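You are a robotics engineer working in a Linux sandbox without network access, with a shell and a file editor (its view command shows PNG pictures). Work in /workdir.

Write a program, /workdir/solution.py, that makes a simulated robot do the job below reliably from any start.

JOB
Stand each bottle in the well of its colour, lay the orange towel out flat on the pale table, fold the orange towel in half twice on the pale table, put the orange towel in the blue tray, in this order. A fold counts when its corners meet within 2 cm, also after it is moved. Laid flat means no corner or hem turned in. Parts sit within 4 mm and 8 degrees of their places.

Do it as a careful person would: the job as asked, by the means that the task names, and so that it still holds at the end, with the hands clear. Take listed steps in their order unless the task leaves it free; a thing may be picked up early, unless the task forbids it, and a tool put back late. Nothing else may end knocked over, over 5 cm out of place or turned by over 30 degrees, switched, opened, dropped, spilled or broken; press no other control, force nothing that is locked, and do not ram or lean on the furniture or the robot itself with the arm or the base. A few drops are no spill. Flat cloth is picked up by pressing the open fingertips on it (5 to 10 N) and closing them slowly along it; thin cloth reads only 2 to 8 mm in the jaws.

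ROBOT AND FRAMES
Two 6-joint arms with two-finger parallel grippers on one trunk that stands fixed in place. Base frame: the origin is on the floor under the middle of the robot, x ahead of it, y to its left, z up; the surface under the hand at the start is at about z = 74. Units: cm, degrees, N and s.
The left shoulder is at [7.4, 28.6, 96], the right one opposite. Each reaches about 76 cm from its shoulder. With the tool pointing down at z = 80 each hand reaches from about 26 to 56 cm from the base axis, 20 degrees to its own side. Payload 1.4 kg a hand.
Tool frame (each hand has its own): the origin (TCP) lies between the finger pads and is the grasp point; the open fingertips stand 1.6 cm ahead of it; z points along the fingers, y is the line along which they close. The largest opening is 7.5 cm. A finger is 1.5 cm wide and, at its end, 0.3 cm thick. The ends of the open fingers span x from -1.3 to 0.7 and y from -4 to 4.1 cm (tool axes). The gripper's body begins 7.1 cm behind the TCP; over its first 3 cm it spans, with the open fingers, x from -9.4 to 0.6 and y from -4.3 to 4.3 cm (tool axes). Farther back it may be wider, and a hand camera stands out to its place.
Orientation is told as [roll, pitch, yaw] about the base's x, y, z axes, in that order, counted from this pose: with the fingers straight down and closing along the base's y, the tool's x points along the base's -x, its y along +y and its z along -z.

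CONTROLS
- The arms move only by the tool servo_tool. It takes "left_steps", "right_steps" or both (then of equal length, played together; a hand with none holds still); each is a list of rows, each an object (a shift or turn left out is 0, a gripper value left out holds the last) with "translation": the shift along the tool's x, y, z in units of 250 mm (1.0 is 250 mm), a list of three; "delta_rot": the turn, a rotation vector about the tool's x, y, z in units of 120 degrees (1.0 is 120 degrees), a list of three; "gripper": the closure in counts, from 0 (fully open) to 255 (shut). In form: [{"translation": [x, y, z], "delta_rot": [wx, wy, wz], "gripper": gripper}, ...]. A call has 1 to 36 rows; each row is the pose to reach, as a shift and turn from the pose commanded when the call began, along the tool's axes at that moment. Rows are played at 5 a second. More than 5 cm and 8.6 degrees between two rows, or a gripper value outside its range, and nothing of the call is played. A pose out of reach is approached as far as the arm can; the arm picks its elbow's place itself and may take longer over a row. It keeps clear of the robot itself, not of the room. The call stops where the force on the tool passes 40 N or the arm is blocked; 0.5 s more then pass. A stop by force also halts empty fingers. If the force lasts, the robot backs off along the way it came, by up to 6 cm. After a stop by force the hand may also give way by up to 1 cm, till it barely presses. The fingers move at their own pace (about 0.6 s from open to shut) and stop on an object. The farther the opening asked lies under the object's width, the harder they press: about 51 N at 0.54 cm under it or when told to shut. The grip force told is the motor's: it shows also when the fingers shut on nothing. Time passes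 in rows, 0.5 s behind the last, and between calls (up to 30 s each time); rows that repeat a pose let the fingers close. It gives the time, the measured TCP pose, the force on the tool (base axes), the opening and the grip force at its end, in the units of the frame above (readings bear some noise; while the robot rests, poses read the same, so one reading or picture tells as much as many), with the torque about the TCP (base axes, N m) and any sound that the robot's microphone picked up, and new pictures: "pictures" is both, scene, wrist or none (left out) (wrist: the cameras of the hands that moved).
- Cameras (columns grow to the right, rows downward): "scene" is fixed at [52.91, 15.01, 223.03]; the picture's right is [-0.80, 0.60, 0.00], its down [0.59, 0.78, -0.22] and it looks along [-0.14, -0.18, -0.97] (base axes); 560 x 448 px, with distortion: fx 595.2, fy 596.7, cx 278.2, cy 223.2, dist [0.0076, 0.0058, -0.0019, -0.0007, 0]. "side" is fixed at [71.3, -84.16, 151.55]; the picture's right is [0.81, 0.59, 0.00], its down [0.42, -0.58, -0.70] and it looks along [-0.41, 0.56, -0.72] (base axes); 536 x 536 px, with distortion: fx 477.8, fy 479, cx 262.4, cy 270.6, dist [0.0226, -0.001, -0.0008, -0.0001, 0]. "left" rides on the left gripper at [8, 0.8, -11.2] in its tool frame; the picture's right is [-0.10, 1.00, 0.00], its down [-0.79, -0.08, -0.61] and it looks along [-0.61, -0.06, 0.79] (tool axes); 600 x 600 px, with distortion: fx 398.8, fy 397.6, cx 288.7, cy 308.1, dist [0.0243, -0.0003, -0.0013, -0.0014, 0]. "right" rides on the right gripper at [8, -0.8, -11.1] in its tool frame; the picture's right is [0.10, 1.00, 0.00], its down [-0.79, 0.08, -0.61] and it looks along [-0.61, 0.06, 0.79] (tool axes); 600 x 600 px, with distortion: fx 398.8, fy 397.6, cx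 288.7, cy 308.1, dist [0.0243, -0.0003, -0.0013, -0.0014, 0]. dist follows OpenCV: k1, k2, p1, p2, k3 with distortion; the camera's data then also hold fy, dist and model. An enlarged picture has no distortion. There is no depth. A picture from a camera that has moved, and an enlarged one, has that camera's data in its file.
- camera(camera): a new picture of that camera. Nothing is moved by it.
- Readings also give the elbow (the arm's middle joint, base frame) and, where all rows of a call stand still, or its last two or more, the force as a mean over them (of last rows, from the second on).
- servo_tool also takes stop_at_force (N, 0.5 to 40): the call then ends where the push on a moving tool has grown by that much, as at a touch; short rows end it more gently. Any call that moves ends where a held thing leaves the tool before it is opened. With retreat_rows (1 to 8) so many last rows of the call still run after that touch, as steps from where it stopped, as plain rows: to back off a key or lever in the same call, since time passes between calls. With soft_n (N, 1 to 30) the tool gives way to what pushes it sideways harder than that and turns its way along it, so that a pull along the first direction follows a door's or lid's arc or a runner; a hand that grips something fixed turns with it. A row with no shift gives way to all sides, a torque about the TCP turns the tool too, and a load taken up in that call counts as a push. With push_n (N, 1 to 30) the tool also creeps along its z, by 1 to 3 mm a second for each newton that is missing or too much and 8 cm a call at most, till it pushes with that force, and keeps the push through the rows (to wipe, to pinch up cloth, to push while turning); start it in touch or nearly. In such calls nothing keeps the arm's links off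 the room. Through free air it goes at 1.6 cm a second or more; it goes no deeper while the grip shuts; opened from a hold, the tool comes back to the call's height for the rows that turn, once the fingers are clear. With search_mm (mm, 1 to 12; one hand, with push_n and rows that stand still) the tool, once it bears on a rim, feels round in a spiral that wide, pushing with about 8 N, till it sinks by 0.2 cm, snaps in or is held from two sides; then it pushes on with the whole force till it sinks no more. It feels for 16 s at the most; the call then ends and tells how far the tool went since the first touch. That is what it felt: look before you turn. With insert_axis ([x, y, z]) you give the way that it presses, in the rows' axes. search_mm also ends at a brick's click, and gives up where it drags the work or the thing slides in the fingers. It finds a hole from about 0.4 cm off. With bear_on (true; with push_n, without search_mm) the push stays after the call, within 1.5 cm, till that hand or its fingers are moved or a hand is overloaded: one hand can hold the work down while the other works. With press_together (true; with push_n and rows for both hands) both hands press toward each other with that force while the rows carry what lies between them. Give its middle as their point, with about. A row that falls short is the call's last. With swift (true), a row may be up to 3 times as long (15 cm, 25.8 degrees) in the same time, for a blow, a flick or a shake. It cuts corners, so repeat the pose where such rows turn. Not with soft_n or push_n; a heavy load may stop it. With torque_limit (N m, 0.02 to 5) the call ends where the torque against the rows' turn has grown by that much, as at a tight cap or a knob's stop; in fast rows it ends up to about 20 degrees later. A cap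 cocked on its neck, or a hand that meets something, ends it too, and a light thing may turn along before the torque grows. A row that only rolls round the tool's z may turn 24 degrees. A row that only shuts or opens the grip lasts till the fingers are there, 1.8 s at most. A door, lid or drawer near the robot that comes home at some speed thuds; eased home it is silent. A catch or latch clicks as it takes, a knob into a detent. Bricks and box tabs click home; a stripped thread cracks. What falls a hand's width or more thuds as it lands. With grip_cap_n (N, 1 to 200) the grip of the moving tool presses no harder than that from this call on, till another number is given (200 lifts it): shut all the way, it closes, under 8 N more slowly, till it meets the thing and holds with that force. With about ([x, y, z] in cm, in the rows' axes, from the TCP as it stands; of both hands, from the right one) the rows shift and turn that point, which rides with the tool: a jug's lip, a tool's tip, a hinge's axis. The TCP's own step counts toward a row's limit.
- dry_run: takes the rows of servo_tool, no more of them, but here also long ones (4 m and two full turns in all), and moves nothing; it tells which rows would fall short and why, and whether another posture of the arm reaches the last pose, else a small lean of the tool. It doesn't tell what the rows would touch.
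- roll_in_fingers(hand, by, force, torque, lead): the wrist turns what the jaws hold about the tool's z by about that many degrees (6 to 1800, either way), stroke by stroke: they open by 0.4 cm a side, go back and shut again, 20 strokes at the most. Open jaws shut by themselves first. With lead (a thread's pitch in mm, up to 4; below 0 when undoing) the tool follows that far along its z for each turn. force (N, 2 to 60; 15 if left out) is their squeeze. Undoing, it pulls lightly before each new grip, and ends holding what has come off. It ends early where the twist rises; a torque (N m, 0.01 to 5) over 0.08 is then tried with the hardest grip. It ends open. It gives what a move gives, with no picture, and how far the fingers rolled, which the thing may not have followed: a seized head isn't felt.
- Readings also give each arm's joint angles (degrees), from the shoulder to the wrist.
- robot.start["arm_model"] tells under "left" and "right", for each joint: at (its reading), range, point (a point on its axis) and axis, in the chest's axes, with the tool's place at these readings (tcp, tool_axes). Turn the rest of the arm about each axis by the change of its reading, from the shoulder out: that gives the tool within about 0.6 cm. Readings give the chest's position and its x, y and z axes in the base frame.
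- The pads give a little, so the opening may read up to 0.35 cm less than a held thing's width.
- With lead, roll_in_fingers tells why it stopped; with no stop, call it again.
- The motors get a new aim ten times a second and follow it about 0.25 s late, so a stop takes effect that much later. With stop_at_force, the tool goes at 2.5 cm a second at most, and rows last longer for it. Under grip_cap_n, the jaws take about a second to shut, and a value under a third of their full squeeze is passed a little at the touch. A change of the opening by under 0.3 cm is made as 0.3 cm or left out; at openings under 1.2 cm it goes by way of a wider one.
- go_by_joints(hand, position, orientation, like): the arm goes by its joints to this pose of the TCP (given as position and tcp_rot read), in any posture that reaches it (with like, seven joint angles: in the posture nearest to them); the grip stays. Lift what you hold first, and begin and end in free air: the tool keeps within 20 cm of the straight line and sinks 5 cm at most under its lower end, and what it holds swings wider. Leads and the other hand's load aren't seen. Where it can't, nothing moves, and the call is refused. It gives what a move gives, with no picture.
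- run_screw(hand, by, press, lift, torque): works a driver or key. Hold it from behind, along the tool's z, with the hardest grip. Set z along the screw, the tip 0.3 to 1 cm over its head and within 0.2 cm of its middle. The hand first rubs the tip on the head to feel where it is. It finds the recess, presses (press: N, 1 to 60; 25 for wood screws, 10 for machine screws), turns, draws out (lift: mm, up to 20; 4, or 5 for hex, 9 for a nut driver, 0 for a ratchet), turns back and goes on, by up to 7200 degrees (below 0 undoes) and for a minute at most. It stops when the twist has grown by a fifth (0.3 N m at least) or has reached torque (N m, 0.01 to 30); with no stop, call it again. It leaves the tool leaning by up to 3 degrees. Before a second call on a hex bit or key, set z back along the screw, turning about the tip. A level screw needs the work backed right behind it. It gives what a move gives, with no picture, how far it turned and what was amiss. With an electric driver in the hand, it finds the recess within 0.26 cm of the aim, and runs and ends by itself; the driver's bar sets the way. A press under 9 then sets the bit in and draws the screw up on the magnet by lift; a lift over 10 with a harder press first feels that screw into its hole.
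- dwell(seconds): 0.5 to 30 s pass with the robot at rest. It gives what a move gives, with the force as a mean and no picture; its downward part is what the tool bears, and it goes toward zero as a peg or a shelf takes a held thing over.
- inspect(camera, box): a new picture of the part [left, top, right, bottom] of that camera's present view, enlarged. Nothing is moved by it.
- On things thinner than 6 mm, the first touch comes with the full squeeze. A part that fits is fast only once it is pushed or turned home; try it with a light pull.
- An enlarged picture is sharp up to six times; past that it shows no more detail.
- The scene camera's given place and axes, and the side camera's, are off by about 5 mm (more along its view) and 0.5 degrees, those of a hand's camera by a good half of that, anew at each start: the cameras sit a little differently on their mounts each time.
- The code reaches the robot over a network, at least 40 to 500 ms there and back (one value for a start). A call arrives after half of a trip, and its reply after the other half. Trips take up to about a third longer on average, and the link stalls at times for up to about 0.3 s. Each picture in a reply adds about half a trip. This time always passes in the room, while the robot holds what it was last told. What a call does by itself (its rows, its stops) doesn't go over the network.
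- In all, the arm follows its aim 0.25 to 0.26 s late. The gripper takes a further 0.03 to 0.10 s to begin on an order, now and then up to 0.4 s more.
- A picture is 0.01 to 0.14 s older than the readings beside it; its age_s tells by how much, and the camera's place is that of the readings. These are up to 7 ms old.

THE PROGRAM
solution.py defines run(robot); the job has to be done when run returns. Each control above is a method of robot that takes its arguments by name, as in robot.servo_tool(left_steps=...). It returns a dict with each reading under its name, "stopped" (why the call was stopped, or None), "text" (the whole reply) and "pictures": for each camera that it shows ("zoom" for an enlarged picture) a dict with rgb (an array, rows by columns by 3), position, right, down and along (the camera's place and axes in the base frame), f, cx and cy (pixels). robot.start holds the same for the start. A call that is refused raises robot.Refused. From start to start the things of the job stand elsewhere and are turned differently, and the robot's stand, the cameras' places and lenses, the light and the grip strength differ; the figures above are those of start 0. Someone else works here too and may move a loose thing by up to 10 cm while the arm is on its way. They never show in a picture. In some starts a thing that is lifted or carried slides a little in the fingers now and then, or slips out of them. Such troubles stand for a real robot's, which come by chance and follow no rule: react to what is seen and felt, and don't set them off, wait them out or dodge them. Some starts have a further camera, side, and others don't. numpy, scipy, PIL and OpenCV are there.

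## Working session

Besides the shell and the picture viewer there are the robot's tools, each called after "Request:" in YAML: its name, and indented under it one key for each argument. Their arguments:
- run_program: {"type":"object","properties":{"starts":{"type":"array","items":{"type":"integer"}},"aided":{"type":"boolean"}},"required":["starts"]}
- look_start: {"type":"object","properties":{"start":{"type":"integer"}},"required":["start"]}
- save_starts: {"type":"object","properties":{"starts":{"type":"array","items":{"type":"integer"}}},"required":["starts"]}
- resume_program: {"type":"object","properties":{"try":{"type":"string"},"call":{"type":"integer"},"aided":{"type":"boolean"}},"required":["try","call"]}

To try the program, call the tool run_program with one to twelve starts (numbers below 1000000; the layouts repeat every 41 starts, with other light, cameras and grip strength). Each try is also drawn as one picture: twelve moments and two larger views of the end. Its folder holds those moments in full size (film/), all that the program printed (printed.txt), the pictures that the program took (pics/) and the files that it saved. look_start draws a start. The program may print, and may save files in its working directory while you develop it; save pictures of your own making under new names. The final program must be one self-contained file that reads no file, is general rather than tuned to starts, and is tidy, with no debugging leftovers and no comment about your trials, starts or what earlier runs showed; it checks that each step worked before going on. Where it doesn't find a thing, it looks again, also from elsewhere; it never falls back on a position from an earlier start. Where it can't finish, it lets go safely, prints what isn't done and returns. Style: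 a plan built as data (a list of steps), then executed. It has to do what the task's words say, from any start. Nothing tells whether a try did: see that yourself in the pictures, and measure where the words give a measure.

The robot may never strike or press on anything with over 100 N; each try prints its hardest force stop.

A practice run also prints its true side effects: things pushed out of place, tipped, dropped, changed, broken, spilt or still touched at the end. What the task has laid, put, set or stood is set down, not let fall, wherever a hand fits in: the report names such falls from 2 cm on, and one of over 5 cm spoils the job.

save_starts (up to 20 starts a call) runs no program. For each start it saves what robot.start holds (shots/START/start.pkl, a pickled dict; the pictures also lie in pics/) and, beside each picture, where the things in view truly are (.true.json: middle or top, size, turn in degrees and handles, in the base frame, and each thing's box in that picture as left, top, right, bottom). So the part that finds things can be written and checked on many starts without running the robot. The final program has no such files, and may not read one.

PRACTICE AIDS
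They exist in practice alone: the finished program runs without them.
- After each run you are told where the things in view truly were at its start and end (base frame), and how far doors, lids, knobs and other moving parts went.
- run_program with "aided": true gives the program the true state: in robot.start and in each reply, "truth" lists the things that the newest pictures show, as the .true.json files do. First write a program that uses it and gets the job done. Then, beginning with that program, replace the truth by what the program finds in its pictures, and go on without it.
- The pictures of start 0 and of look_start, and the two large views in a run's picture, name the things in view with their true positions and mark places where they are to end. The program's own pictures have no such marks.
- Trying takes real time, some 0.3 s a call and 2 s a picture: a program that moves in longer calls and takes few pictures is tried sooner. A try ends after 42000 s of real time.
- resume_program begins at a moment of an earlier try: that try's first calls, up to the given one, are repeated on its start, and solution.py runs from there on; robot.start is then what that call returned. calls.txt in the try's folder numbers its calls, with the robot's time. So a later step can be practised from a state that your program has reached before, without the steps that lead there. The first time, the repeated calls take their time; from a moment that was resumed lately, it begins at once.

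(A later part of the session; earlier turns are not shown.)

```bash
cd /workdir && ls src dev && wc -l src/*.py && cat src/p1_base.py
```

```text
dev:
a.py
b1.py
build.py
c1.py
c2.py
c3.py
cal.pkl
col.py
common.py
dry.py
dry2.py
dry3.py
dry4.py
dry5.py
f1.py
fake.py
g.py
g2.py
g3.py
g4.py
kin.py
last.sh
lg.sh
m.py
mkres.py
s1.py
sol.py
v.py

src:
dbg.py
e1.py
e2.py
e3.py
lib0.py
old_p6.py
p1_base.py
p2_reach.py
p3_calibrate.py
p4_see.py
p5_bottles.py
p6_cloth.py
p9_job.py
res.py
t1.py
t10.py
t11.py
t12.py
t13.py
t14.py
t2.py
t3.py
t4.py
t5.py
t6.py
t7.py
t8.py
t9.py
tb.py
tcommon.py
tfold.py
    37 src/dbg.py
    22 src/e1.py
    22 src/e2.py
    26 src/e3.py
    74 src/lib0.py
   105 src/old_p6.py
   495 src/p1_base.py
   182 src/p2_reach.py
   149 src/p3_calibrate.py
   275 src/p4_see.py
   313 src/p5_bottles.py
   147 src/p6_cloth.py
    37 src/p9_job.py
    13 src/res.py
    57 src/t1.py
    14 src/t10.py
    11 src/t11.py
    23 src/t12.py
    29 src/t13.py
     5 src/t14.py
    27 src/t2.py
    40 src/t3.py
    42 src/t4.py
    40 src/t5.py
    35 src/t6.py
    37 src/t7.py
    19 src/t8.py
    15 src/t9.py
     6 src/tb.py
    29 src/tcommon.py
    30 src/tfold.py
  2356 total
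"""Stand five bottles in their wells, then flatten, fold and put away a towel.

All lengths are in cm and all angles in degrees, in the robot's base frame.
The arms are first calibrated against the scene camera, using the grain of the table.
run() then builds the plan as a list of steps and carries it out, checking each step.
"""
import contextlib
import itertools
from collections import namedtuple
from functools import partial

import cv2
import numpy as np
from scipy.optimize import least_squares, linear_sum_assignment
from scipy.spatial.transform import Rotation

TABLE_Z = 74.0
UP = np.array([0.0, 0.0, 1.0])
HANDS = {"left": 1, "right": -1}
FINGERS_DOWN = np.diag([-1.0, 1.0, -1.0])
FULL_OPENING = 7.5
FINGERTIP = np.array([-0.1, 0.0, 1.6])
WRIST = np.array([-4.4, 0.0, -16.63])
UPPER_ARM, FOREARM, FOREARM_BEND, WRIST_LINK = 26.4, 25.224, 13.76, 7.4
JOINT_RANGE = np.array([[-140, 140], [-88, 118], [20, 175], [-88, 88], [-88, 88], [-118, 118]])
TRAVEL_Z = 88.0

Pose = namedtuple("Pose", "p R")


class Trouble(Exception):
    """An attempt did not go as planned."""


# ---------------------------------------------------------------- geometry

def turn(axes, degrees):
    return Rotation.from_euler(axes, degrees, degrees=True).as_matrix()


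def turn_by(vector):
    return Rotation.from_rotvec(vector, degrees=True).as_matrix()


def turn_vector(matrix):
    return Rotation.from_matrix(matrix).as_rotvec(degrees=True)


def norm(v):
    return np.linalg.norm(v, axis=-1)


def unit(v):
    return np.asarray(v, float) / np.maximum(norm(v), 1e-9)[..., None]


def heading(degrees):
    a = np.radians(degrees)
    return np.stack([np.cos(a), np.sin(a), 0 * a], -1)


def bearing(v):
    return np.degrees(np.arctan2(v[..., 1], v[..., 0]))


def wrapped(degrees):
    return (degrees + 180) % 360 - 180


def at_height(p, z):
    p = np.asarray(p, float)
    return np.stack([p[..., 0], p[..., 1], 0 * p[..., 0] + z], -1)


def attitude(yaw, lean=0.0, side=0.0):
    """Axes of a tool turned by yaw, whose fingers lean toward yaw and to the left of that."""
    yaw, lean, side = np.broadcast_arrays(yaw, lean, side)
    return (turn_by(yaw[..., None] * UP) @ turn_by(np.stack([side, -lean, 0 * yaw], -1))
            @ FINGERS_DOWN)


def yaw_of(R):
    M = R @ FINGERS_DOWN
    return np.degrees(np.arctan2(M[..., 1, 0] - M[..., 0, 1], M[..., 0, 0] + M[..., 1, 1]))


def combinations(*values):
    return np.array(list(itertools.product(*values)), float).T


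def tip_pose(tip, R):
    return Pose(np.asarray(tip, float) - R @ FINGERTIP, R)


def frame(origin, facing):
    return Pose(np.asarray(origin, float), turn("z", facing))


def shifted(pose, by):
    return Pose(pose.p + by, pose.R)


def placed(pose, points):
    return pose.p + np.asarray(points, float) @ pose.R.T


def chosen(poses, index):
    return Pose(poses.p[index], poses.R[index])


def stacked(poses):
    return Pose(*map(np.array, zip(*poses)))


def local(pose, points):
    return (points - pose.p) @ pose.R


def circle(radius, z=0.0, count=24):
    return radius * heading(np.arange(count) * 360 / count) + z * UP


def rectangle(length, width):
    return np.array([[1, 1, 0], [-1, 1, 0], [-1, -1, 0], [1, -1, 0]]) * [length / 2, width / 2, 0]


# ---------------------------------------------------------------- arm model

def shoulder(hand):
    return np.array([6.0, 30.0 * HANDS[hand], 96.0])


def skeleton(hand, q):
    """The elbow, the forearm's end, the wrist and the tool's pose at joint angles q."""
    pitch = q[..., 1] + q[..., 2] + q[..., 3] - 180
    out = heading(q[..., 0])

    def link(length, degrees):
        a = np.radians(degrees)[..., None]
        return length * (np.sin(a) * out + np.cos(a) * UP)

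    elbow = shoulder(hand) + 2 * out + link(UPPER_ARM, q[..., 1])
    end = elbow + link(FOREARM, q[..., 1] + q[..., 2] - FOREARM_BEND)
    wrist = end - link(WRIST_LINK, pitch)
    R = (turn_by(q[..., :1] * UP) @ turn("YXZ", np.stack([pitch, q[..., 4], q[..., 5]], -1))
         @ FINGERS_DOWN)
    return elbow, end, wrist, Pose(wrist - R @ WRIST, R)


def forward(hand, q):
    return skeleton(hand, np.asarray(q, float))[3]


def inverse(hand, pose):
    """Joint angles for a pose; one that is too far away gives a straight elbow."""
    w = pose.p + pose.R @ WRIST - shoulder(hand)
    swing = bearing(w)
    M = turn_by(-swing[..., None] * UP) @ pose.R @ FINGERS_DOWN
    pitch = np.arctan2(M[..., 0, 2], M[..., 2, 2])
    tilt = -np.arcsin(np.clip(M[..., 1, 2], -1, 1))
    roll = np.arctan2(M[..., 1, 0], M[..., 1, 1])
    r = norm(w[..., :2]) + WRIST_LINK * np.sin(pitch) - 2
    z = w[..., 2] + WRIST_LINK * np.cos(pitch)
    cosine = (r * r + z * z - UPPER_ARM ** 2 - FOREARM ** 2) / (2 * UPPER_ARM * FOREARM)
    bend = np.arccos(np.clip(cosine, -1, 1))
    lift = np.arctan2(r, z) - np.arctan2(FOREARM * np.sin(bend), UPPER_ARM + FOREARM * np.cos(bend))
    bend = bend + np.radians(FOREARM_BEND)
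    return np.degrees(np.stack(
        [np.radians(swing), lift, bend, np.pi + pitch - lift - bend, tilt, roll], -1))


def joint_errors(q, errors):
    """True minus read joint angles: six zero offsets, and the sag of four joints."""
    lift, fore, pitch, tilt = np.radians(
        [q[..., 1], q[..., 1] + q[..., 2] - FOREARM_BEND, q[..., 1:4].sum(-1) - 180, q[..., 4]])
    lever = np.sin(fore) - 0.35 * np.sin(pitch)
    load = np.stack([0 * lift, (np.sin(lift) + lever) / 2, lever, -np.sin(pitch),
                     -np.sin(tilt) * np.cos(pitch), 0 * lift], -1)
    return errors[:6] + load * np.r_[0, errors[6:10], 0]


# Six joint offsets, four sags, and the shift and turn of the hand camera on its mount.
USUAL_ERRORS = np.r_[np.zeros(6), 0, 0.45, 0.55, 0.13, np.zeros(6)]
ERROR_SPREAD = np.r_[1.2, 0.7, 0.9, 2, 2, 2, [0.25] * 4, [0.22] * 3, [0.25] * 3]


class Arm:
    """One arm: converts between true poses and those that its motors read and are told."""

    def __init__(self, hand, reading):
        self.hand = hand
        self.errors = USUAL_ERRORS
        self.take(reading)
        self.told = self.read
        view = View.of(reading["pictures"][hand])
        self.mount = Pose(local(self.read, view.pose.p), self.read.R.T @ view.pose.R)

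    def take(self, reading):
        self.read = Pose(np.array(reading[self.hand + "_position"], float),
                         turn("xyz", reading[self.hand + "_tcp_rot"]) @ FINGERS_DOWN)
        self.opening = reading[self.hand + "_grip_width"]
        self.force = np.array(reading[self.hand + "_force"], float)

    def truly(self, pose, errors=None):
        q = inverse(self.hand, pose)
        return forward(self.hand, q + joint_errors(q, self.errors if errors is None else errors))

    def joints_for(self, pose):
        q = inverse(self.hand, pose)
        return q - joint_errors(q, self.errors)

    def slack(self, pose):
        """Degrees left before the first joint comes to its end; below 0 is out of reach."""
        q = self.joints_for(pose)
        return np.minimum(q - JOINT_RANGE[:, 0], JOINT_RANGE[:, 1] - q).min(-1)

    def camera_pose(self, read, errors):
        tool = self.truly(read, errors)
        return Pose(tool.p + tool.R @ (self.mount.p + errors[10:13]),
                    tool.R @ turn_by(errors[13:16]) @ self.mount.R)

    @property
    def pose(self):
        return self.truly(self.read)

    @property
    def aim(self):
        return self.truly(self.told)

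    @property
    def tip(self):
        return placed(self.pose, FINGERTIP)

    def between(self, a, b, fractions):
        """Poses on the way from a to b: straight where the joints allow it."""
        t = np.asarray(fractions)[:, None]
        line = a.p + t * (b.p - a.p)
        straight = Pose(line, a.R @ turn_by(t * turn_vector(a.R.T @ b.R)))
        qa, qb = inverse(self.hand, a), inverse(self.hand, b)
        swung = forward(self.hand, qa + t * (qb - qa))
        least = min(0, self.slack(a), self.slack(b)) - 1
        for way in (straight, Pose(line, swung.R)):
            if self.slack(way).min() >= least:
                return way
        return swung


# ---------------------------------------------------------------- pictures

class Grid:
    """A level raster: its rows run along x and its columns along y."""

    def __init__(self, low, high, step):
        self.low, self.step = np.array(low[:2], float), step
        self.shape = tuple(np.ceil((np.array(high[:2]) - self.low) / step).astype(int))

    @classmethod
    def around(cls, centre, radius, step):
        return cls(np.asarray(centre) - radius, np.asarray(centre) + radius, step)

    def point(self, cells, z=TABLE_Z):
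        return at_height(self.low + self.step * np.asarray(cells, float), z)

    def points(self, z=TABLE_Z):
        return self.point(np.moveaxis(np.indices(self.shape), 0, -1), z)

    def corners(self, z=TABLE_Z):
        return self.point(np.array([[0, 0], [0, 1], [1, 1], [1, 0]]) * self.shape, z)

    def pixel(self, points):
        return ((np.asarray(points)[..., :2] - self.low) / self.step)[..., ::-1]


class View:
    """A picture freed of distortion, with the pose of its camera."""

    def __init__(self, rgb, K, pose):
        self.rgb, self.K, self.pose = rgb, K, pose
        self.balance = np.ones(3)

    @classmethod
    def of(cls, picture):
        K = np.array([[picture["f"], 0, picture["cx"]],
                      [0, picture.get("fy", picture["f"]), picture["cy"]], [0, 0, 1]], float)
        rgb = np.ascontiguousarray(picture["rgb"], np.uint8)
        if picture.get("dist") is not None:
            rgb = cv2.undistort(rgb, K, np.array(picture["dist"], float))
        axes = np.array([picture[k] for k in ("right", "down", "along")], float).T
        return cls(rgb, K, Pose(np.array(picture["position"], float), axes))

    def pixel(self, points):
        seen = local(self.pose, np.asarray(points, float)) @ self.K.T
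        return seen[..., :2] / np.maximum(seen[..., 2:], 1e-3)

    def point(self, pixels, z):
        ray = at_height(pixels, 1) @ np.linalg.inv(self.K).T @ self.pose.R.T
        return self.pose.p + ray * (z - self.pose.p[2]) / np.minimum(ray[..., 2:], -1e-3)

    def table_points(self):
        return self.point(np.indices(self.rgb.shape[1::-1]).T, TABLE_Z)

    def shows(self, points, border=0):
        px = self.pixel(points)
        return np.all((px >= border) & (px < np.array(self.rgb.shape[1::-1]) - 1 - border), -1)

    def from_above(self, image, grid, z=TABLE_Z):
        """The image, as it falls on a grid at height z."""
        H = self.K @ self.pose.R.T @ np.c_[[0, grid.step, 0], [grid.step, 0, 0],
                                           grid.point([0, 0], z) - self.pose.p]
        flat = cv2.warpPerspective(image, H, grid.shape[::-1],
                                   flags=cv2.INTER_LINEAR | cv2.WARP_INVERSE_MAP)
        rows, columns = np.ogrid[:grid.shape[0], :grid.shape[1]]
        flat[H[2, 0] * columns + H[2, 1] * rows + H[2, 2] < 1] = 0
        return flat


def sample(image, pixels):
    pixels = np.asarray(pixels, np.float32)
    flat = pixels.reshape(-1, pixels.shape[-2] if pixels.ndim > 1 else 1, 2)
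    values = cv2.remap(np.asarray(image, np.float32), flat, None, cv2.INTER_LINEAR)
    return values.reshape(pixels.shape[:-1] + image.shape[2:])


def blurred(image, sigma):
    return cv2.GaussianBlur(np.asarray(image, np.float32), (0, 0), sigma)


def morph(mask, operation, radius):
    disc = cv2.getStructuringElement(cv2.MORPH_ELLIPSE, (2 * radius + 1,) * 2)
    return cv2.morphologyEx(mask.astype(np.uint8), operation, disc) > 0


def hull_mask(shape, pixels):
    mask = np.zeros(shape[:2], np.uint8)
    corners = np.round(np.clip(pixels, -9000, 9000)).astype(np.int32).reshape(-1, 2)
    return cv2.fillConvexPoly(mask, cv2.convexHull(corners), 1) > 0


def patches(mask, least=1):
    """The connected parts of a mask with at least so many pixels, the largest first."""
    count, labels, stats, _ = cv2.connectedComponentsWithStats(mask.astype(np.uint8))
    areas = stats[:, cv2.CC_STAT_AREA]
    return [labels == k for k in 1 + np.argsort(-areas[1:count])[:12] if areas[k] >= least]


# ---------------------------------------------------------------- the robot

OUT_OF_REACH = "out of reach"


class Rig:
    """The robot's controls in terms of true poses and calibrated views."""

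    def __init__(self, robot):
        self.robot = robot
        self.arms = {hand: Arm(hand, robot.start) for hand in HANDS}
        self.scene = View.of(robot.start["pictures"]["scene"])
        self.balance = {camera: np.ones(3) for camera in ("scene", *HANDS)}

    def call(self, control, **arguments):
        try:
            reply = getattr(self.robot, control)(**arguments)
        except self.robot.Refused as refusal:
            raise Trouble(f"{control} was refused: {refusal}") from None
        for arm in self.arms.values():
            if arm.hand + "_position" in reply:
                arm.take(reply)
        return reply

    def look(self, points):
        """An enlarged scene picture that takes in these points."""
        px = self.scene.pixel(points)
        size = np.array(self.scene.rgb.shape[1::-1])
        span = size * np.clip((np.ptp(px, axis=0) / size).max(), 1 / 6, 1)
        corner = np.clip((px.min(0) + px.max(0) - span) / 2, 0, size - span)
        if span[0] > 0.9 * size[0]:
            picture = self.call("camera", camera="scene")["pictures"]["scene"]
        else:
            box = [int(v) for v in (*corner, *(corner + span))]
            picture = self.call("inspect", camera="scene", box=box)["pictures"]["zoom"]
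        view = View.of(picture)
        view.pose, view.balance = self.scene.pose, self.balance["scene"]
        dbg_view(self, view, "scene")  #dbg
        return view

    def look_around(self, centre, radius):
        return self.look(centre + circle(radius))

    def hand_view(self, hand):
        view = View.of(self.call("camera", camera=hand)["pictures"][hand])
        arm = self.arms[hand]
        view.pose, view.balance = arm.camera_pose(arm.read, arm.errors), self.balance[hand]
        dbg_view(self, view, hand)  #dbg
        return view

    def commands(self, ways, speed):
        """For each hand, the poses to tell it row by row so that it passes its waypoints."""
        rows = {hand: [] for hand in ways}
        now = {hand: self.arms[hand].told for hand in ways}

        def told(hand, goal, count):
            arm = self.arms[hand]
            return arm.between(now[hand], forward(hand, arm.joints_for(goal)),
                               np.linspace(0, 1, count + 1))

        def excess(leg):
            angles = norm(turn_vector(leg.R[:-1].transpose(0, 2, 1) @ leg.R[1:]))
            return max(norm(np.diff(leg.p, axis=0)).max() / min(speed / 5, 4.8), angles.max() / 8.3)

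        for goals in zip(*ways.values()):
            count = 12
            for attempt in range(6):
                legs = [told(hand, goal, count) for hand, goal in zip(ways, goals)]
                worst = max(map(excess, legs))
                if attempt and worst <= 1:
                    break
                count = max(1, int(np.ceil(count * worst)))
            for hand, leg in zip(ways, legs):
                rows[hand] += [Pose(p, R) for p, R in zip(leg.p[1:], leg.R[1:])]
                now[hand] = rows[hand][-1]
        return rows

    def steps(self, hand, poses, openings=None):
        origin = self.arms[hand].told
        steps = [{"translation": (local(origin, pose.p) / 25).tolist(),
                  "delta_rot": (turn_vector(origin.R.T @ pose.R) / 120).tolist()} for pose in poses]
        for step, opening in zip(steps, [] if openings is None else openings):
            step["gripper"] = int(round(255 * np.clip(1 - opening / FULL_OPENING, 0, 1)))
        return steps

    def move(self, ways, speed=23.0, opening=None, rest=0, loaded=False, **options):
        """Lead hands through their waypoints together; gives the reason if that was cut short.

        opening is one width for all rows, or a list of widths for the first rows.
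        loaded tells that the hands press or pull, and so may rest away from their aim.
        """
        rows = self.commands(ways, speed)
        count = max(len(next(iter(rows.values()))), np.size(opening)) + rest
        rows = {hand: poses + poses[-1:] * (count - len(poses)) for hand, poses in rows.items()}
        if opening is not None:
            opening = np.pad(np.atleast_1d(opening), (0, count), "edge")
        for first in range(0, count, 36):
            part = slice(first, first + 36)
            widths = None if opening is None else opening[part]
            steps = {hand + "_steps": self.steps(hand, rows[hand][part], widths) for hand in rows}
            reply = self.call("servo_tool", **steps, **options)
            stopped = OUT_OF_REACH if OUT_OF_REACH in reply["text"] else reply["stopped"]
            for hand in rows:
                arm, goal = self.arms[hand], rows[hand][part][-1]
                dbg_move(self, hand, goal, reply, options)  #dbg
                missed = (norm(arm.read.p - goal.p) > 0.45
                          or norm(turn_vector(goal.R.T @ arm.read.R)) > 1.5)
                unturned = norm(turn_vector(goal.R.T @ arm.told.R)) < 1
                if stopped or "push_n" in options or missed and not loaded:
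                    arm.told = Pose(arm.read.p, goal.R if options and unturned else arm.read.R)
                else:
                    arm.told = goal
            if stopped:
                return stopped
        return None

    def travel(self, ways, **options):
        """A move that has to run to its end."""
        stopped = self.move(ways, **options)
        if stopped:
            raise Trouble(stopped)

    def go(self, hand, *poses, **options):
        self.travel({hand: poses}, **options)

    def settle(self, hand, goal, tolerance):
        """Make up for what friction and sag leave between a hand and its goal."""
        arm = self.arms[hand]
        for _ in range(4):
            miss, twist = goal.p - arm.pose.p, turn_vector(goal.R @ arm.pose.R.T)
            if norm(miss * [1, 1, 0.5]) < tolerance and norm(twist) < 12 * tolerance:
                break
            self.go(hand, Pose(arm.aim.p + 0.8 * miss, turn_by(0.6 * twist) @ arm.aim.R))

    def set_jaws(self, hands, opening, **options):
        return self.move({hand: [self.arms[hand].aim] for hand in hands}, opening=opening,
                         **options)

    def allows(self, hand, poses):
        """Whether the robot's own check finds these poses in reach, one after the other."""
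        arm = self.arms[hand]
        steps = self.steps(hand, [forward(hand, arm.joints_for(pose)) for pose in poses])
        try:
            text = self.call("dry_run", **{hand + "_steps": steps})["text"]
        except Trouble:
            return False
        dbg("dry run", poses[-1].p, text)  #dbg
        return "fall short" not in text
```

```bash
cd /workdir && cat src/p2_reach.py src/p3_calibrate.py
```

```text
# ---------------------------------------------------------------- reaching past things

Box = namedtuple("Box", "pose half rounding")


def ball(centre, radius):
    return Box(Pose(centre, np.eye(3)), np.zeros(3), radius)


def box_distance(box, points):
    over = np.abs(local(box.pose, points)) - box.half
    return norm(np.maximum(over, 0)) + np.minimum(over.max(-1), 0) - box.rounding


# The plate that bears the arms, and the mast between them.
OWN_BODY = [Box(Pose(np.array([0.0, 0.0, 82.5]), np.eye(3)), np.array([16.7, 42.5, 3.7]), 0.0),
            Box(Pose(np.array([-6.0, 0.0, 125.0]), np.eye(3)), np.array([4.0, 3.0, 40.0]), 2.0)]
ARM_RADIUS = 4.6
# Distance from the fingertip, and the finger's breadth and thickness there.
FINGER_SHAPE = [(0.15, 1.5, 0.3), (1, 1.9, 0.45), (2, 2.4, 0.7), (3, 3.5, 1), (4, 4.8, 1.4),
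                (5.5, 7, 2.2)]
# Balls (x, y, z, radius) for the gripper's body, its motor, the wrist and the camera.
HAND_BULK = ([(x, y, -7.4, 1.5) for x in (-0.8, -4.4, -8) for y in (-3.1, 0, 3.1)]
             + [(-4.4, 0, -11.5, 3.3), (*WRIST, 3.5), (4, 0, -11.5, 1.5), (8.9, 0, -12.3, 2.3)])
# A few large balls for the room that the hands leave each other.
HAND_ROOM = [(0, 0, -1, 3.5), (-4.8, 0, -7.5, 8.3), (*WRIST, 4), (8.9, 0, -12.3, 4.2)]


def hand_balls(opening=None):
    """Balls that stand for a hand; without an opening, for shut fingers and only coarsely."""
    if opening is None:
        return [(0, 0, 0.6, 1), (-1, 0, -3, 2.2)] + HAND_BULK
    return [(0.7 - thick / 2 - share * (broad - thick), side * (opening + thick) / 2,
             FINGERTIP[2] - back, thick / 2) for back, broad, thick in FINGER_SHAPE
            for share in (0, 0.5, 1) for side in (-1, 1)] + HAND_BULK


def arm_balls(hand, poses, balls):
    """Centres and radii of a hand's balls in these poses, and of six more for the forearm."""
    balls = np.array(balls, float)
    elbow, end, _, _ = skeleton(hand, inverse(hand, poses))
    centres = poses.p[..., None, :] + balls[:, :3] @ np.swapaxes(poses.R, -1, -2)
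    return (np.concatenate([centres, np.linspace(end, elbow, 6, axis=-2)], -2),
            np.r_[balls[:, 3], [3.8] * 6])


def clearance(hand, poses, obstacles, opening=None, other=None):
    """For each pose, the least gap to the table, the obstacles, the robot and the other hand."""
    centres, radii = arm_balls(hand, poses, hand_balls(opening))
    gaps = [box_distance(box, centres) - radii for box in OWN_BODY + obstacles]
    gaps.append((centres[..., 2] - TABLE_Z - radii)[..., -6 - len(HAND_BULK):])
    near = centres[..., :-6, :] - shoulder(hand)
    for link in (centres[..., -1:, :] - shoulder(hand), -10 * UP):
        share = np.clip((near * link).sum(-1) / (link * link).sum(-1), 0, 1)
        gaps.append(norm(near - share[..., None] * link) - ARM_RADIUS - radii[:-6])
    if other is not None:
        centres, radii = arm_balls(hand, poses, HAND_ROOM)
        others, sizes = arm_balls(opposite(hand), other, HAND_ROOM)
        gaps.append((norm(centres[..., None, :] - others) - sizes).min(-1) - radii)
    return np.min([gap.min(-1) for gap in gaps], axis=0)


def opposite(hand):
    return "right" if hand == "left" else "left"


def tightness(gap):
    return np.where(gap > 0.15, 5 * np.clip(1 - gap / 2.5, 0, 1) ** 2, np.inf)


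def awkwardness(rig, hand, poses, obstacles, opening=None, other=None):
    """A cost for each pose that rises near obstacles and the joints' ends, to infinity."""
    slack = rig.arms[hand].slack(poses)
    cost = np.where(slack > 1.5, 4 * np.clip(1 - slack / 14, 0, 1) ** 2, np.inf)
    fit = np.isfinite(cost)
    if fit.any():
        cost[fit] += tightness(clearance(hand, chosen(poses, fit), obstacles, opening, other))
    return cost


def swing(hand, a, b, count=3):
    """Waypoints from pose a to pose b, with all joints turning evenly."""
    return [forward(hand, q)
            for q in np.linspace(inverse(hand, a), inverse(hand, b), count + 1)[1:]]


def route(rig, hand, goal, obstacles):
    """Four waypoints that take a raised hand to a raised goal, clear of the obstacles."""
    arm = rig.arms[hand]
    straight = arm.between(arm.aim, goal, [0.25, 0.5, 0.75, 1])
    ends = inverse(hand, stacked([arm.aim, goal]))
    ahead = forward(hand, [ends[:, 0].mean(), 12, 96, 62, 0, ends[:, 5].mean()])
    ways = [swing(hand, arm.aim, goal, 4), [chosen(straight, k) for k in range(4)],
            swing(hand, arm.aim, ahead, 2) + swing(hand, ahead, goal, 2)]

    def room(way):
        poses = stacked([pose for a, b in zip([arm.aim] + way, way) for pose in swing(hand, a, b)])
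        sag = poses.p[:, 2].min() - min(arm.aim.p[2], goal.p[2])
        return min(clearance(hand, poses, obstacles, arm.opening).min(), 3 + sag, 1.5)

    return max(ways, key=room)


def approach(rig, goals, obstacles, **options):
    """Take raised hands to raised goals: together, or else one after the other."""
    def ways(hands):
        return {hand: route(rig, hand, goals[hand], obstacles) for hand in hands}

    stopped = rig.move(ways(goals), **options)
    if stopped == OUT_OF_REACH and len(goals) > 1:
        for hand in (*goals, *goals):
            stopped = rig.move(ways([hand]), **options)
    if stopped or any(norm(rig.arms[hand].pose.p - goals[hand].p) > 2 for hand in goals):
        raise Trouble(stopped or "the arms are in each other's way")


def descend(rig, hand, goal, tolerance):
    """Ease a hand straight down to its goal."""
    above = rig.arms[hand].pose.p[2] - goal.p[2]
    if above > 2:
        rig.go(hand, *(shifted(goal, z * UP) for z in (0.6 * above, 1.2, 0)))
    rig.settle(hand, goal, tolerance)


def raise_hands(rig, obstacles, hands=tuple(HANDS)):
    """Draw low hands up to the height at which they pass over everything."""
    ways = {}
    for hand in hands:
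        arm = rig.arms[hand]
        rise = TRAVEL_Z - placed(arm.aim, FINGERTIP)[2]
        if rise > 1:
            shift = at_height(combinations((-6, -3, 0, 3, 6), (-6, -3, 0, 3, 6)).T, rise)
            turns = np.tile(arm.aim.R, (len(shift), 1, 1))
            cost = norm(shift[:, :2]) + sum(np.minimum(awkwardness(
                rig, hand, Pose(arm.aim.p + share * shift, turns), obstacles, arm.opening), 30)
                for share in (0.3, 0.6, 1))
            ways[hand] = [shifted(arm.aim, shift[cost.argmin()])]
    if ways and rig.move(ways):
        for hand, way in ways.items():
            rig.move({hand: way})


# Joint angles that hold an arm over the robot's own plate, or folded back behind it.
RESTING = {
    "left": [(-60, -3, 103, 70, 0, 0), (-85, -3, 103, 70, 0, 0), (-10, -55, 135, -60, 0, 0)],
    "right": [(-50, -3, 103, 70, 0, 0), (-90, -3, 103, 70, 0, 0), (-115, -3, 103, 70, 0, 0)],
}


def make_way(rig, hand, obstacles):
    """Rest a raised hand on its own side, unless it is there already."""
    if HANDS[hand] * rig.arms[hand].pose.p[1] < 25:
        rest = max(RESTING[hand], key=lambda q: -abs(q[0] - 40 * HANDS[hand]))
        approach(rig, {hand: forward(hand, rest)}, obstacles)


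def hidden_by(hand, pose, eye, points):
    """Which points an arm in this pose hides from the eye."""
    centres, radii = arm_balls(hand, pose, hand_balls())
    centres = np.vstack([centres, np.linspace(centres[-1], shoulder(hand), 6)]) - eye
    widths = np.arcsin(np.minimum((np.r_[radii, [ARM_RADIUS] * 6] + 1.5) / norm(centres), 1))
    return (unit(points - eye) @ unit(centres).T > np.cos(widths)).any(-1)


def behind_arms(rig, points):
    return np.any([hidden_by(hand, arm.pose, rig.scene.pose.p, points)
                   for hand, arm in rig.arms.items()], axis=0)


def clear_view(rig, points, obstacles, hands=tuple(HANDS)):
    """Rest those arms that hide any of these points from the scene camera; they must be raised."""
    ways = {}
    for hand in hands:
        now = inverse(hand, rig.arms[hand].aim)
        best = min([now] + RESTING[hand], key=lambda q: 1e-4 * np.abs(now - q).max()
                   + hidden_by(hand, forward(hand, q), rig.scene.pose.p, points).mean())
        if best is not now:
            ways[hand] = route(rig, hand, forward(hand, best), obstacles)
    if ways:
        rig.travel(ways)


# ---------------------------------------------------------------- calibration

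GRAIN_GRID = Grid((16, -45), (88, 55), 0.125)
WOOD = np.array([170.0, 140.0, 98.0])
# Reach from the shoulder, swing toward the middle, height, lean and spin of the hands.
CALIBRATION_STATIONS = [(29, 30, 94, -5, 55), (41, 20, 91, -6, 45), (57, 15, 95, 35, -10),
                        (42, 18, 92, 15, -65), (31, 15, 96, 10, -20)]


def wood_grain(view, reach=300.0):
    """The bare table in a view from above: its grain, where that shows, and its colour."""
    flat = view.from_above(view.rgb, GRAIN_GRID).astype(np.float32)
    soft = blurred(flat, 1.5) + 1
    red, yellow = np.log(soft[..., 0] / soft[..., 1]), np.log(soft[..., 1] / soft[..., 2])
    bare = (soft[..., 1] > 25) & (red > 0.03) & (red < 0.5) & (yellow > 0.12) & (yellow < 0.85)
    bare &= hull_mask(bare.shape, GRAIN_GRID.pixel(view.pose.p + circle(reach)))
    if bare.sum() < 100:
        return 0 * red, bare, None
    bare &= (abs(red - np.median(red[bare])) < 0.1) & (abs(yellow - np.median(yellow[bare])) < 0.2)
    colour = np.median(soft[bare], axis=0)
    bare = morph(bare, cv2.MORPH_ERODE, 3)

    def mean(image, sigma):
        return blurred(image * bare, sigma) / (blurred(bare, sigma) + 1e-4)

    light = np.log(flat.mean(2) + 5)
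    grain = mean(light, 0.9) - mean(light, 3)
    return bare * grain / np.sqrt(mean(grain ** 2, 5) + 1e-5), bare, colour


def match_grain(chart, view, search):
    """Pairs of table points: where the view puts a patch of grain, and where the chart has it."""
    half = 20
    grain, bare, _ = wood_grain(view, 1.5 * (view.pose.p[2] - TABLE_Z))
    usable = cv2.blur((bare & (chart != 0)).astype(np.float32), (2 * half + 1,) * 2) > 0.75
    wide = half + search
    pairs = []
    for i, j in itertools.product(*(range(wide, n - wide, 24) for n in chart.shape)):
        if not usable[i, j]:
            continue
        score = cv2.matchTemplate(chart[i - wide:i + wide + 1, j - wide:j + wide + 1],
                                  grain[i - half:i + half + 1, j - half:j + half + 1],
                                  cv2.TM_CCOEFF_NORMED)
        a, b = np.unravel_index(score.argmax(), score.shape)
        if score[a, b] > 0.4 and min(a, b) > 0 and max(a, b) < 2 * search:
            fine = [0.5 * (s[0] - s[2]) / (s[0] - 2 * s[1] + s[2] - 1e-9)
                    for s in (score[a - 1:a + 2, b], score[a, b - 1:b + 2])]
            pairs.append([(i, j), (i + a - search + fine[0], j + b - search + fine[1])])
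    return GRAIN_GRID.point(np.reshape(pairs, (-1, 2, 2)))


def locate_camera(chart, view):
    """The pose at which a hand camera's view fits the chart of the grain, or None."""
    view = View(view.rgb, view.K, view.pose)
    for search, tolerance, share in ((40, 0.3, 0.0), (10, 0.15, 0.3), (4, 0.15, 0.55)):
        pairs = match_grain(chart, view, search)
        if len(pairs) < 10:
            return None
        H, agree = cv2.findHomography(pairs[:, 0, :2], pairs[:, 1, :2], cv2.RANSAC, tolerance)
        if H is None or agree.sum() < max(8 + 20 * share, share * len(pairs)):
            return None
        pairs = pairs[agree[:, 0] > 0]

        def misfit(change):
            rays = (pairs[:, 0] - view.pose.p) @ turn_by(change[3:]).T
            eye = view.pose.p + change[:3]
            miss = eye + rays * (TABLE_Z - eye[2]) / rays[:, 2:] - pairs[:, 1]
            return np.r_[miss[:, :2].ravel() / 0.04, change / [1, 1, 1, 3, 3, 3]]

        change = least_squares(misfit, np.zeros(6), loss="soft_l1").x
        view.pose = Pose(view.pose.p + change[:3], turn_by(change[3:]) @ view.pose.R)
    return view.pose


def recharted(pose, change):
    """A pose after the chart is shifted, turned and scaled (in per cent) on the table."""
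    middle, R = np.array([45.0, 0.0, TABLE_Z]), turn("z", change[2])
    return Pose(middle + (pose.p - middle) @ R.T * (1 + change[3] / 100) + at_height(change, 0),
                R @ pose.R)


def fit_errors(rig, sightings):
    """Set the arms' errors from (read tool pose, seen camera pose) pairs; gives the chart's."""
    known = {hand: [stacked(poses) for poses in zip(*pairs)]
             for hand, pairs in sightings.items() if pairs}

    def misfit(values):
        terms = [values[:4] / [1.8, 1.8, 1.3, 0.6]]
        for (hand, arm), errors in zip(rig.arms.items(), values[4:].reshape(2, -1)):
            terms.append((errors - USUAL_ERRORS) / ERROR_SPREAD)
            if hand in known:
                model = arm.camera_pose(known[hand][0], errors)
                seen = recharted(known[hand][1], values[:4])
                miss = np.c_[(seen.p - model.p) / 0.1,
                             turn_vector(seen.R @ model.R.transpose(0, 2, 1)) / 0.22]
                terms.append((miss / (1 + (norm(miss)[:, None] / 6) ** 2) ** 0.3).ravel())
        return np.concatenate(terms)

    values = np.concatenate([np.zeros(4)] + [arm.errors for arm in rig.arms.values()])
    values = least_squares(misfit, values, max_nfev=15).x
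    for arm, errors in zip(rig.arms.values(), values[4:].reshape(2, -1)):
        arm.errors = errors
    dbg("calibration", [len(s) for s in sightings.values()], values[:4], "cost", np.sum(misfit(values) ** 2))  #dbg
    return values[:4]


def chart_table(rig):
    """The grain of the table as the scene camera sees it."""
    tiles = [wood_grain(rig.look_around(np.array([x, y, TABLE_Z]), 24))
             for x, y in itertools.product((38, 66), (-15, 22))]
    colours = [colour for _, _, colour in tiles if colour is not None]
    if not colours:
        raise Trouble("the table is not in the picture")
    rig.balance["scene"] = WOOD / np.mean(colours, axis=0)
    cover = np.maximum(sum(bare.astype(int) for _, bare, _ in tiles), 1)
    return (sum(grain for grain, _, _ in tiles) / cover).astype(np.float32)


def calibrate(rig):
    """Find how the arms and the cameras truly lie, and the cameras' colour casts."""
    rig.travel({hand: [Pose(np.clip(arm.aim.p, [0, -30, 96], [60, 30, 130]), arm.aim.R)]
                for hand, arm in rig.arms.items()})
    clear_view(rig, Grid((26, -30), (70, 35), 6).points(), [])
    chart = chart_table(rig)
    sightings, colours = {hand: [] for hand in HANDS}, {hand: [] for hand in HANDS}
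    change = np.zeros(4)
    for visit, (reach, swing, z, lean, spin) in enumerate(2 * CALIBRATION_STATIONS):
        again = visit >= len(CALIBRATION_STATIONS)
        if again and min(map(len, sightings.values())) >= 4:
            break
        rig.travel({hand: [Pose(at_height(shoulder(hand) + (reach + 2 * again)
                                          * heading(-side * swing), z),
                                attitude(-side * swing, lean) @ turn("z", -side * spin))]
                    for hand, side in HANDS.items()}, opening=0.0, rest=1)
        for hand, arm in rig.arms.items():
            view = rig.hand_view(hand)
            view.pose = recharted(view.pose, -change)
            seen = locate_camera(chart, view)
            if seen is not None and norm(turn_vector(seen.R @ view.pose.R.T)) < 12:
                sightings[hand].append((arm.read, seen))
                colours[hand].append(wood_grain(view, 45)[2])
        change = fit_errors(rig, sightings)
    if min(map(len, sightings.values())) < 2:
        raise Trouble("the hand cameras could not be matched to the scene camera")
    rig.scene.pose = recharted(rig.scene.pose, change)
    for hand in HANDS:
        rig.balance[hand] = WOOD / np.median(colours[hand], axis=0)
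```

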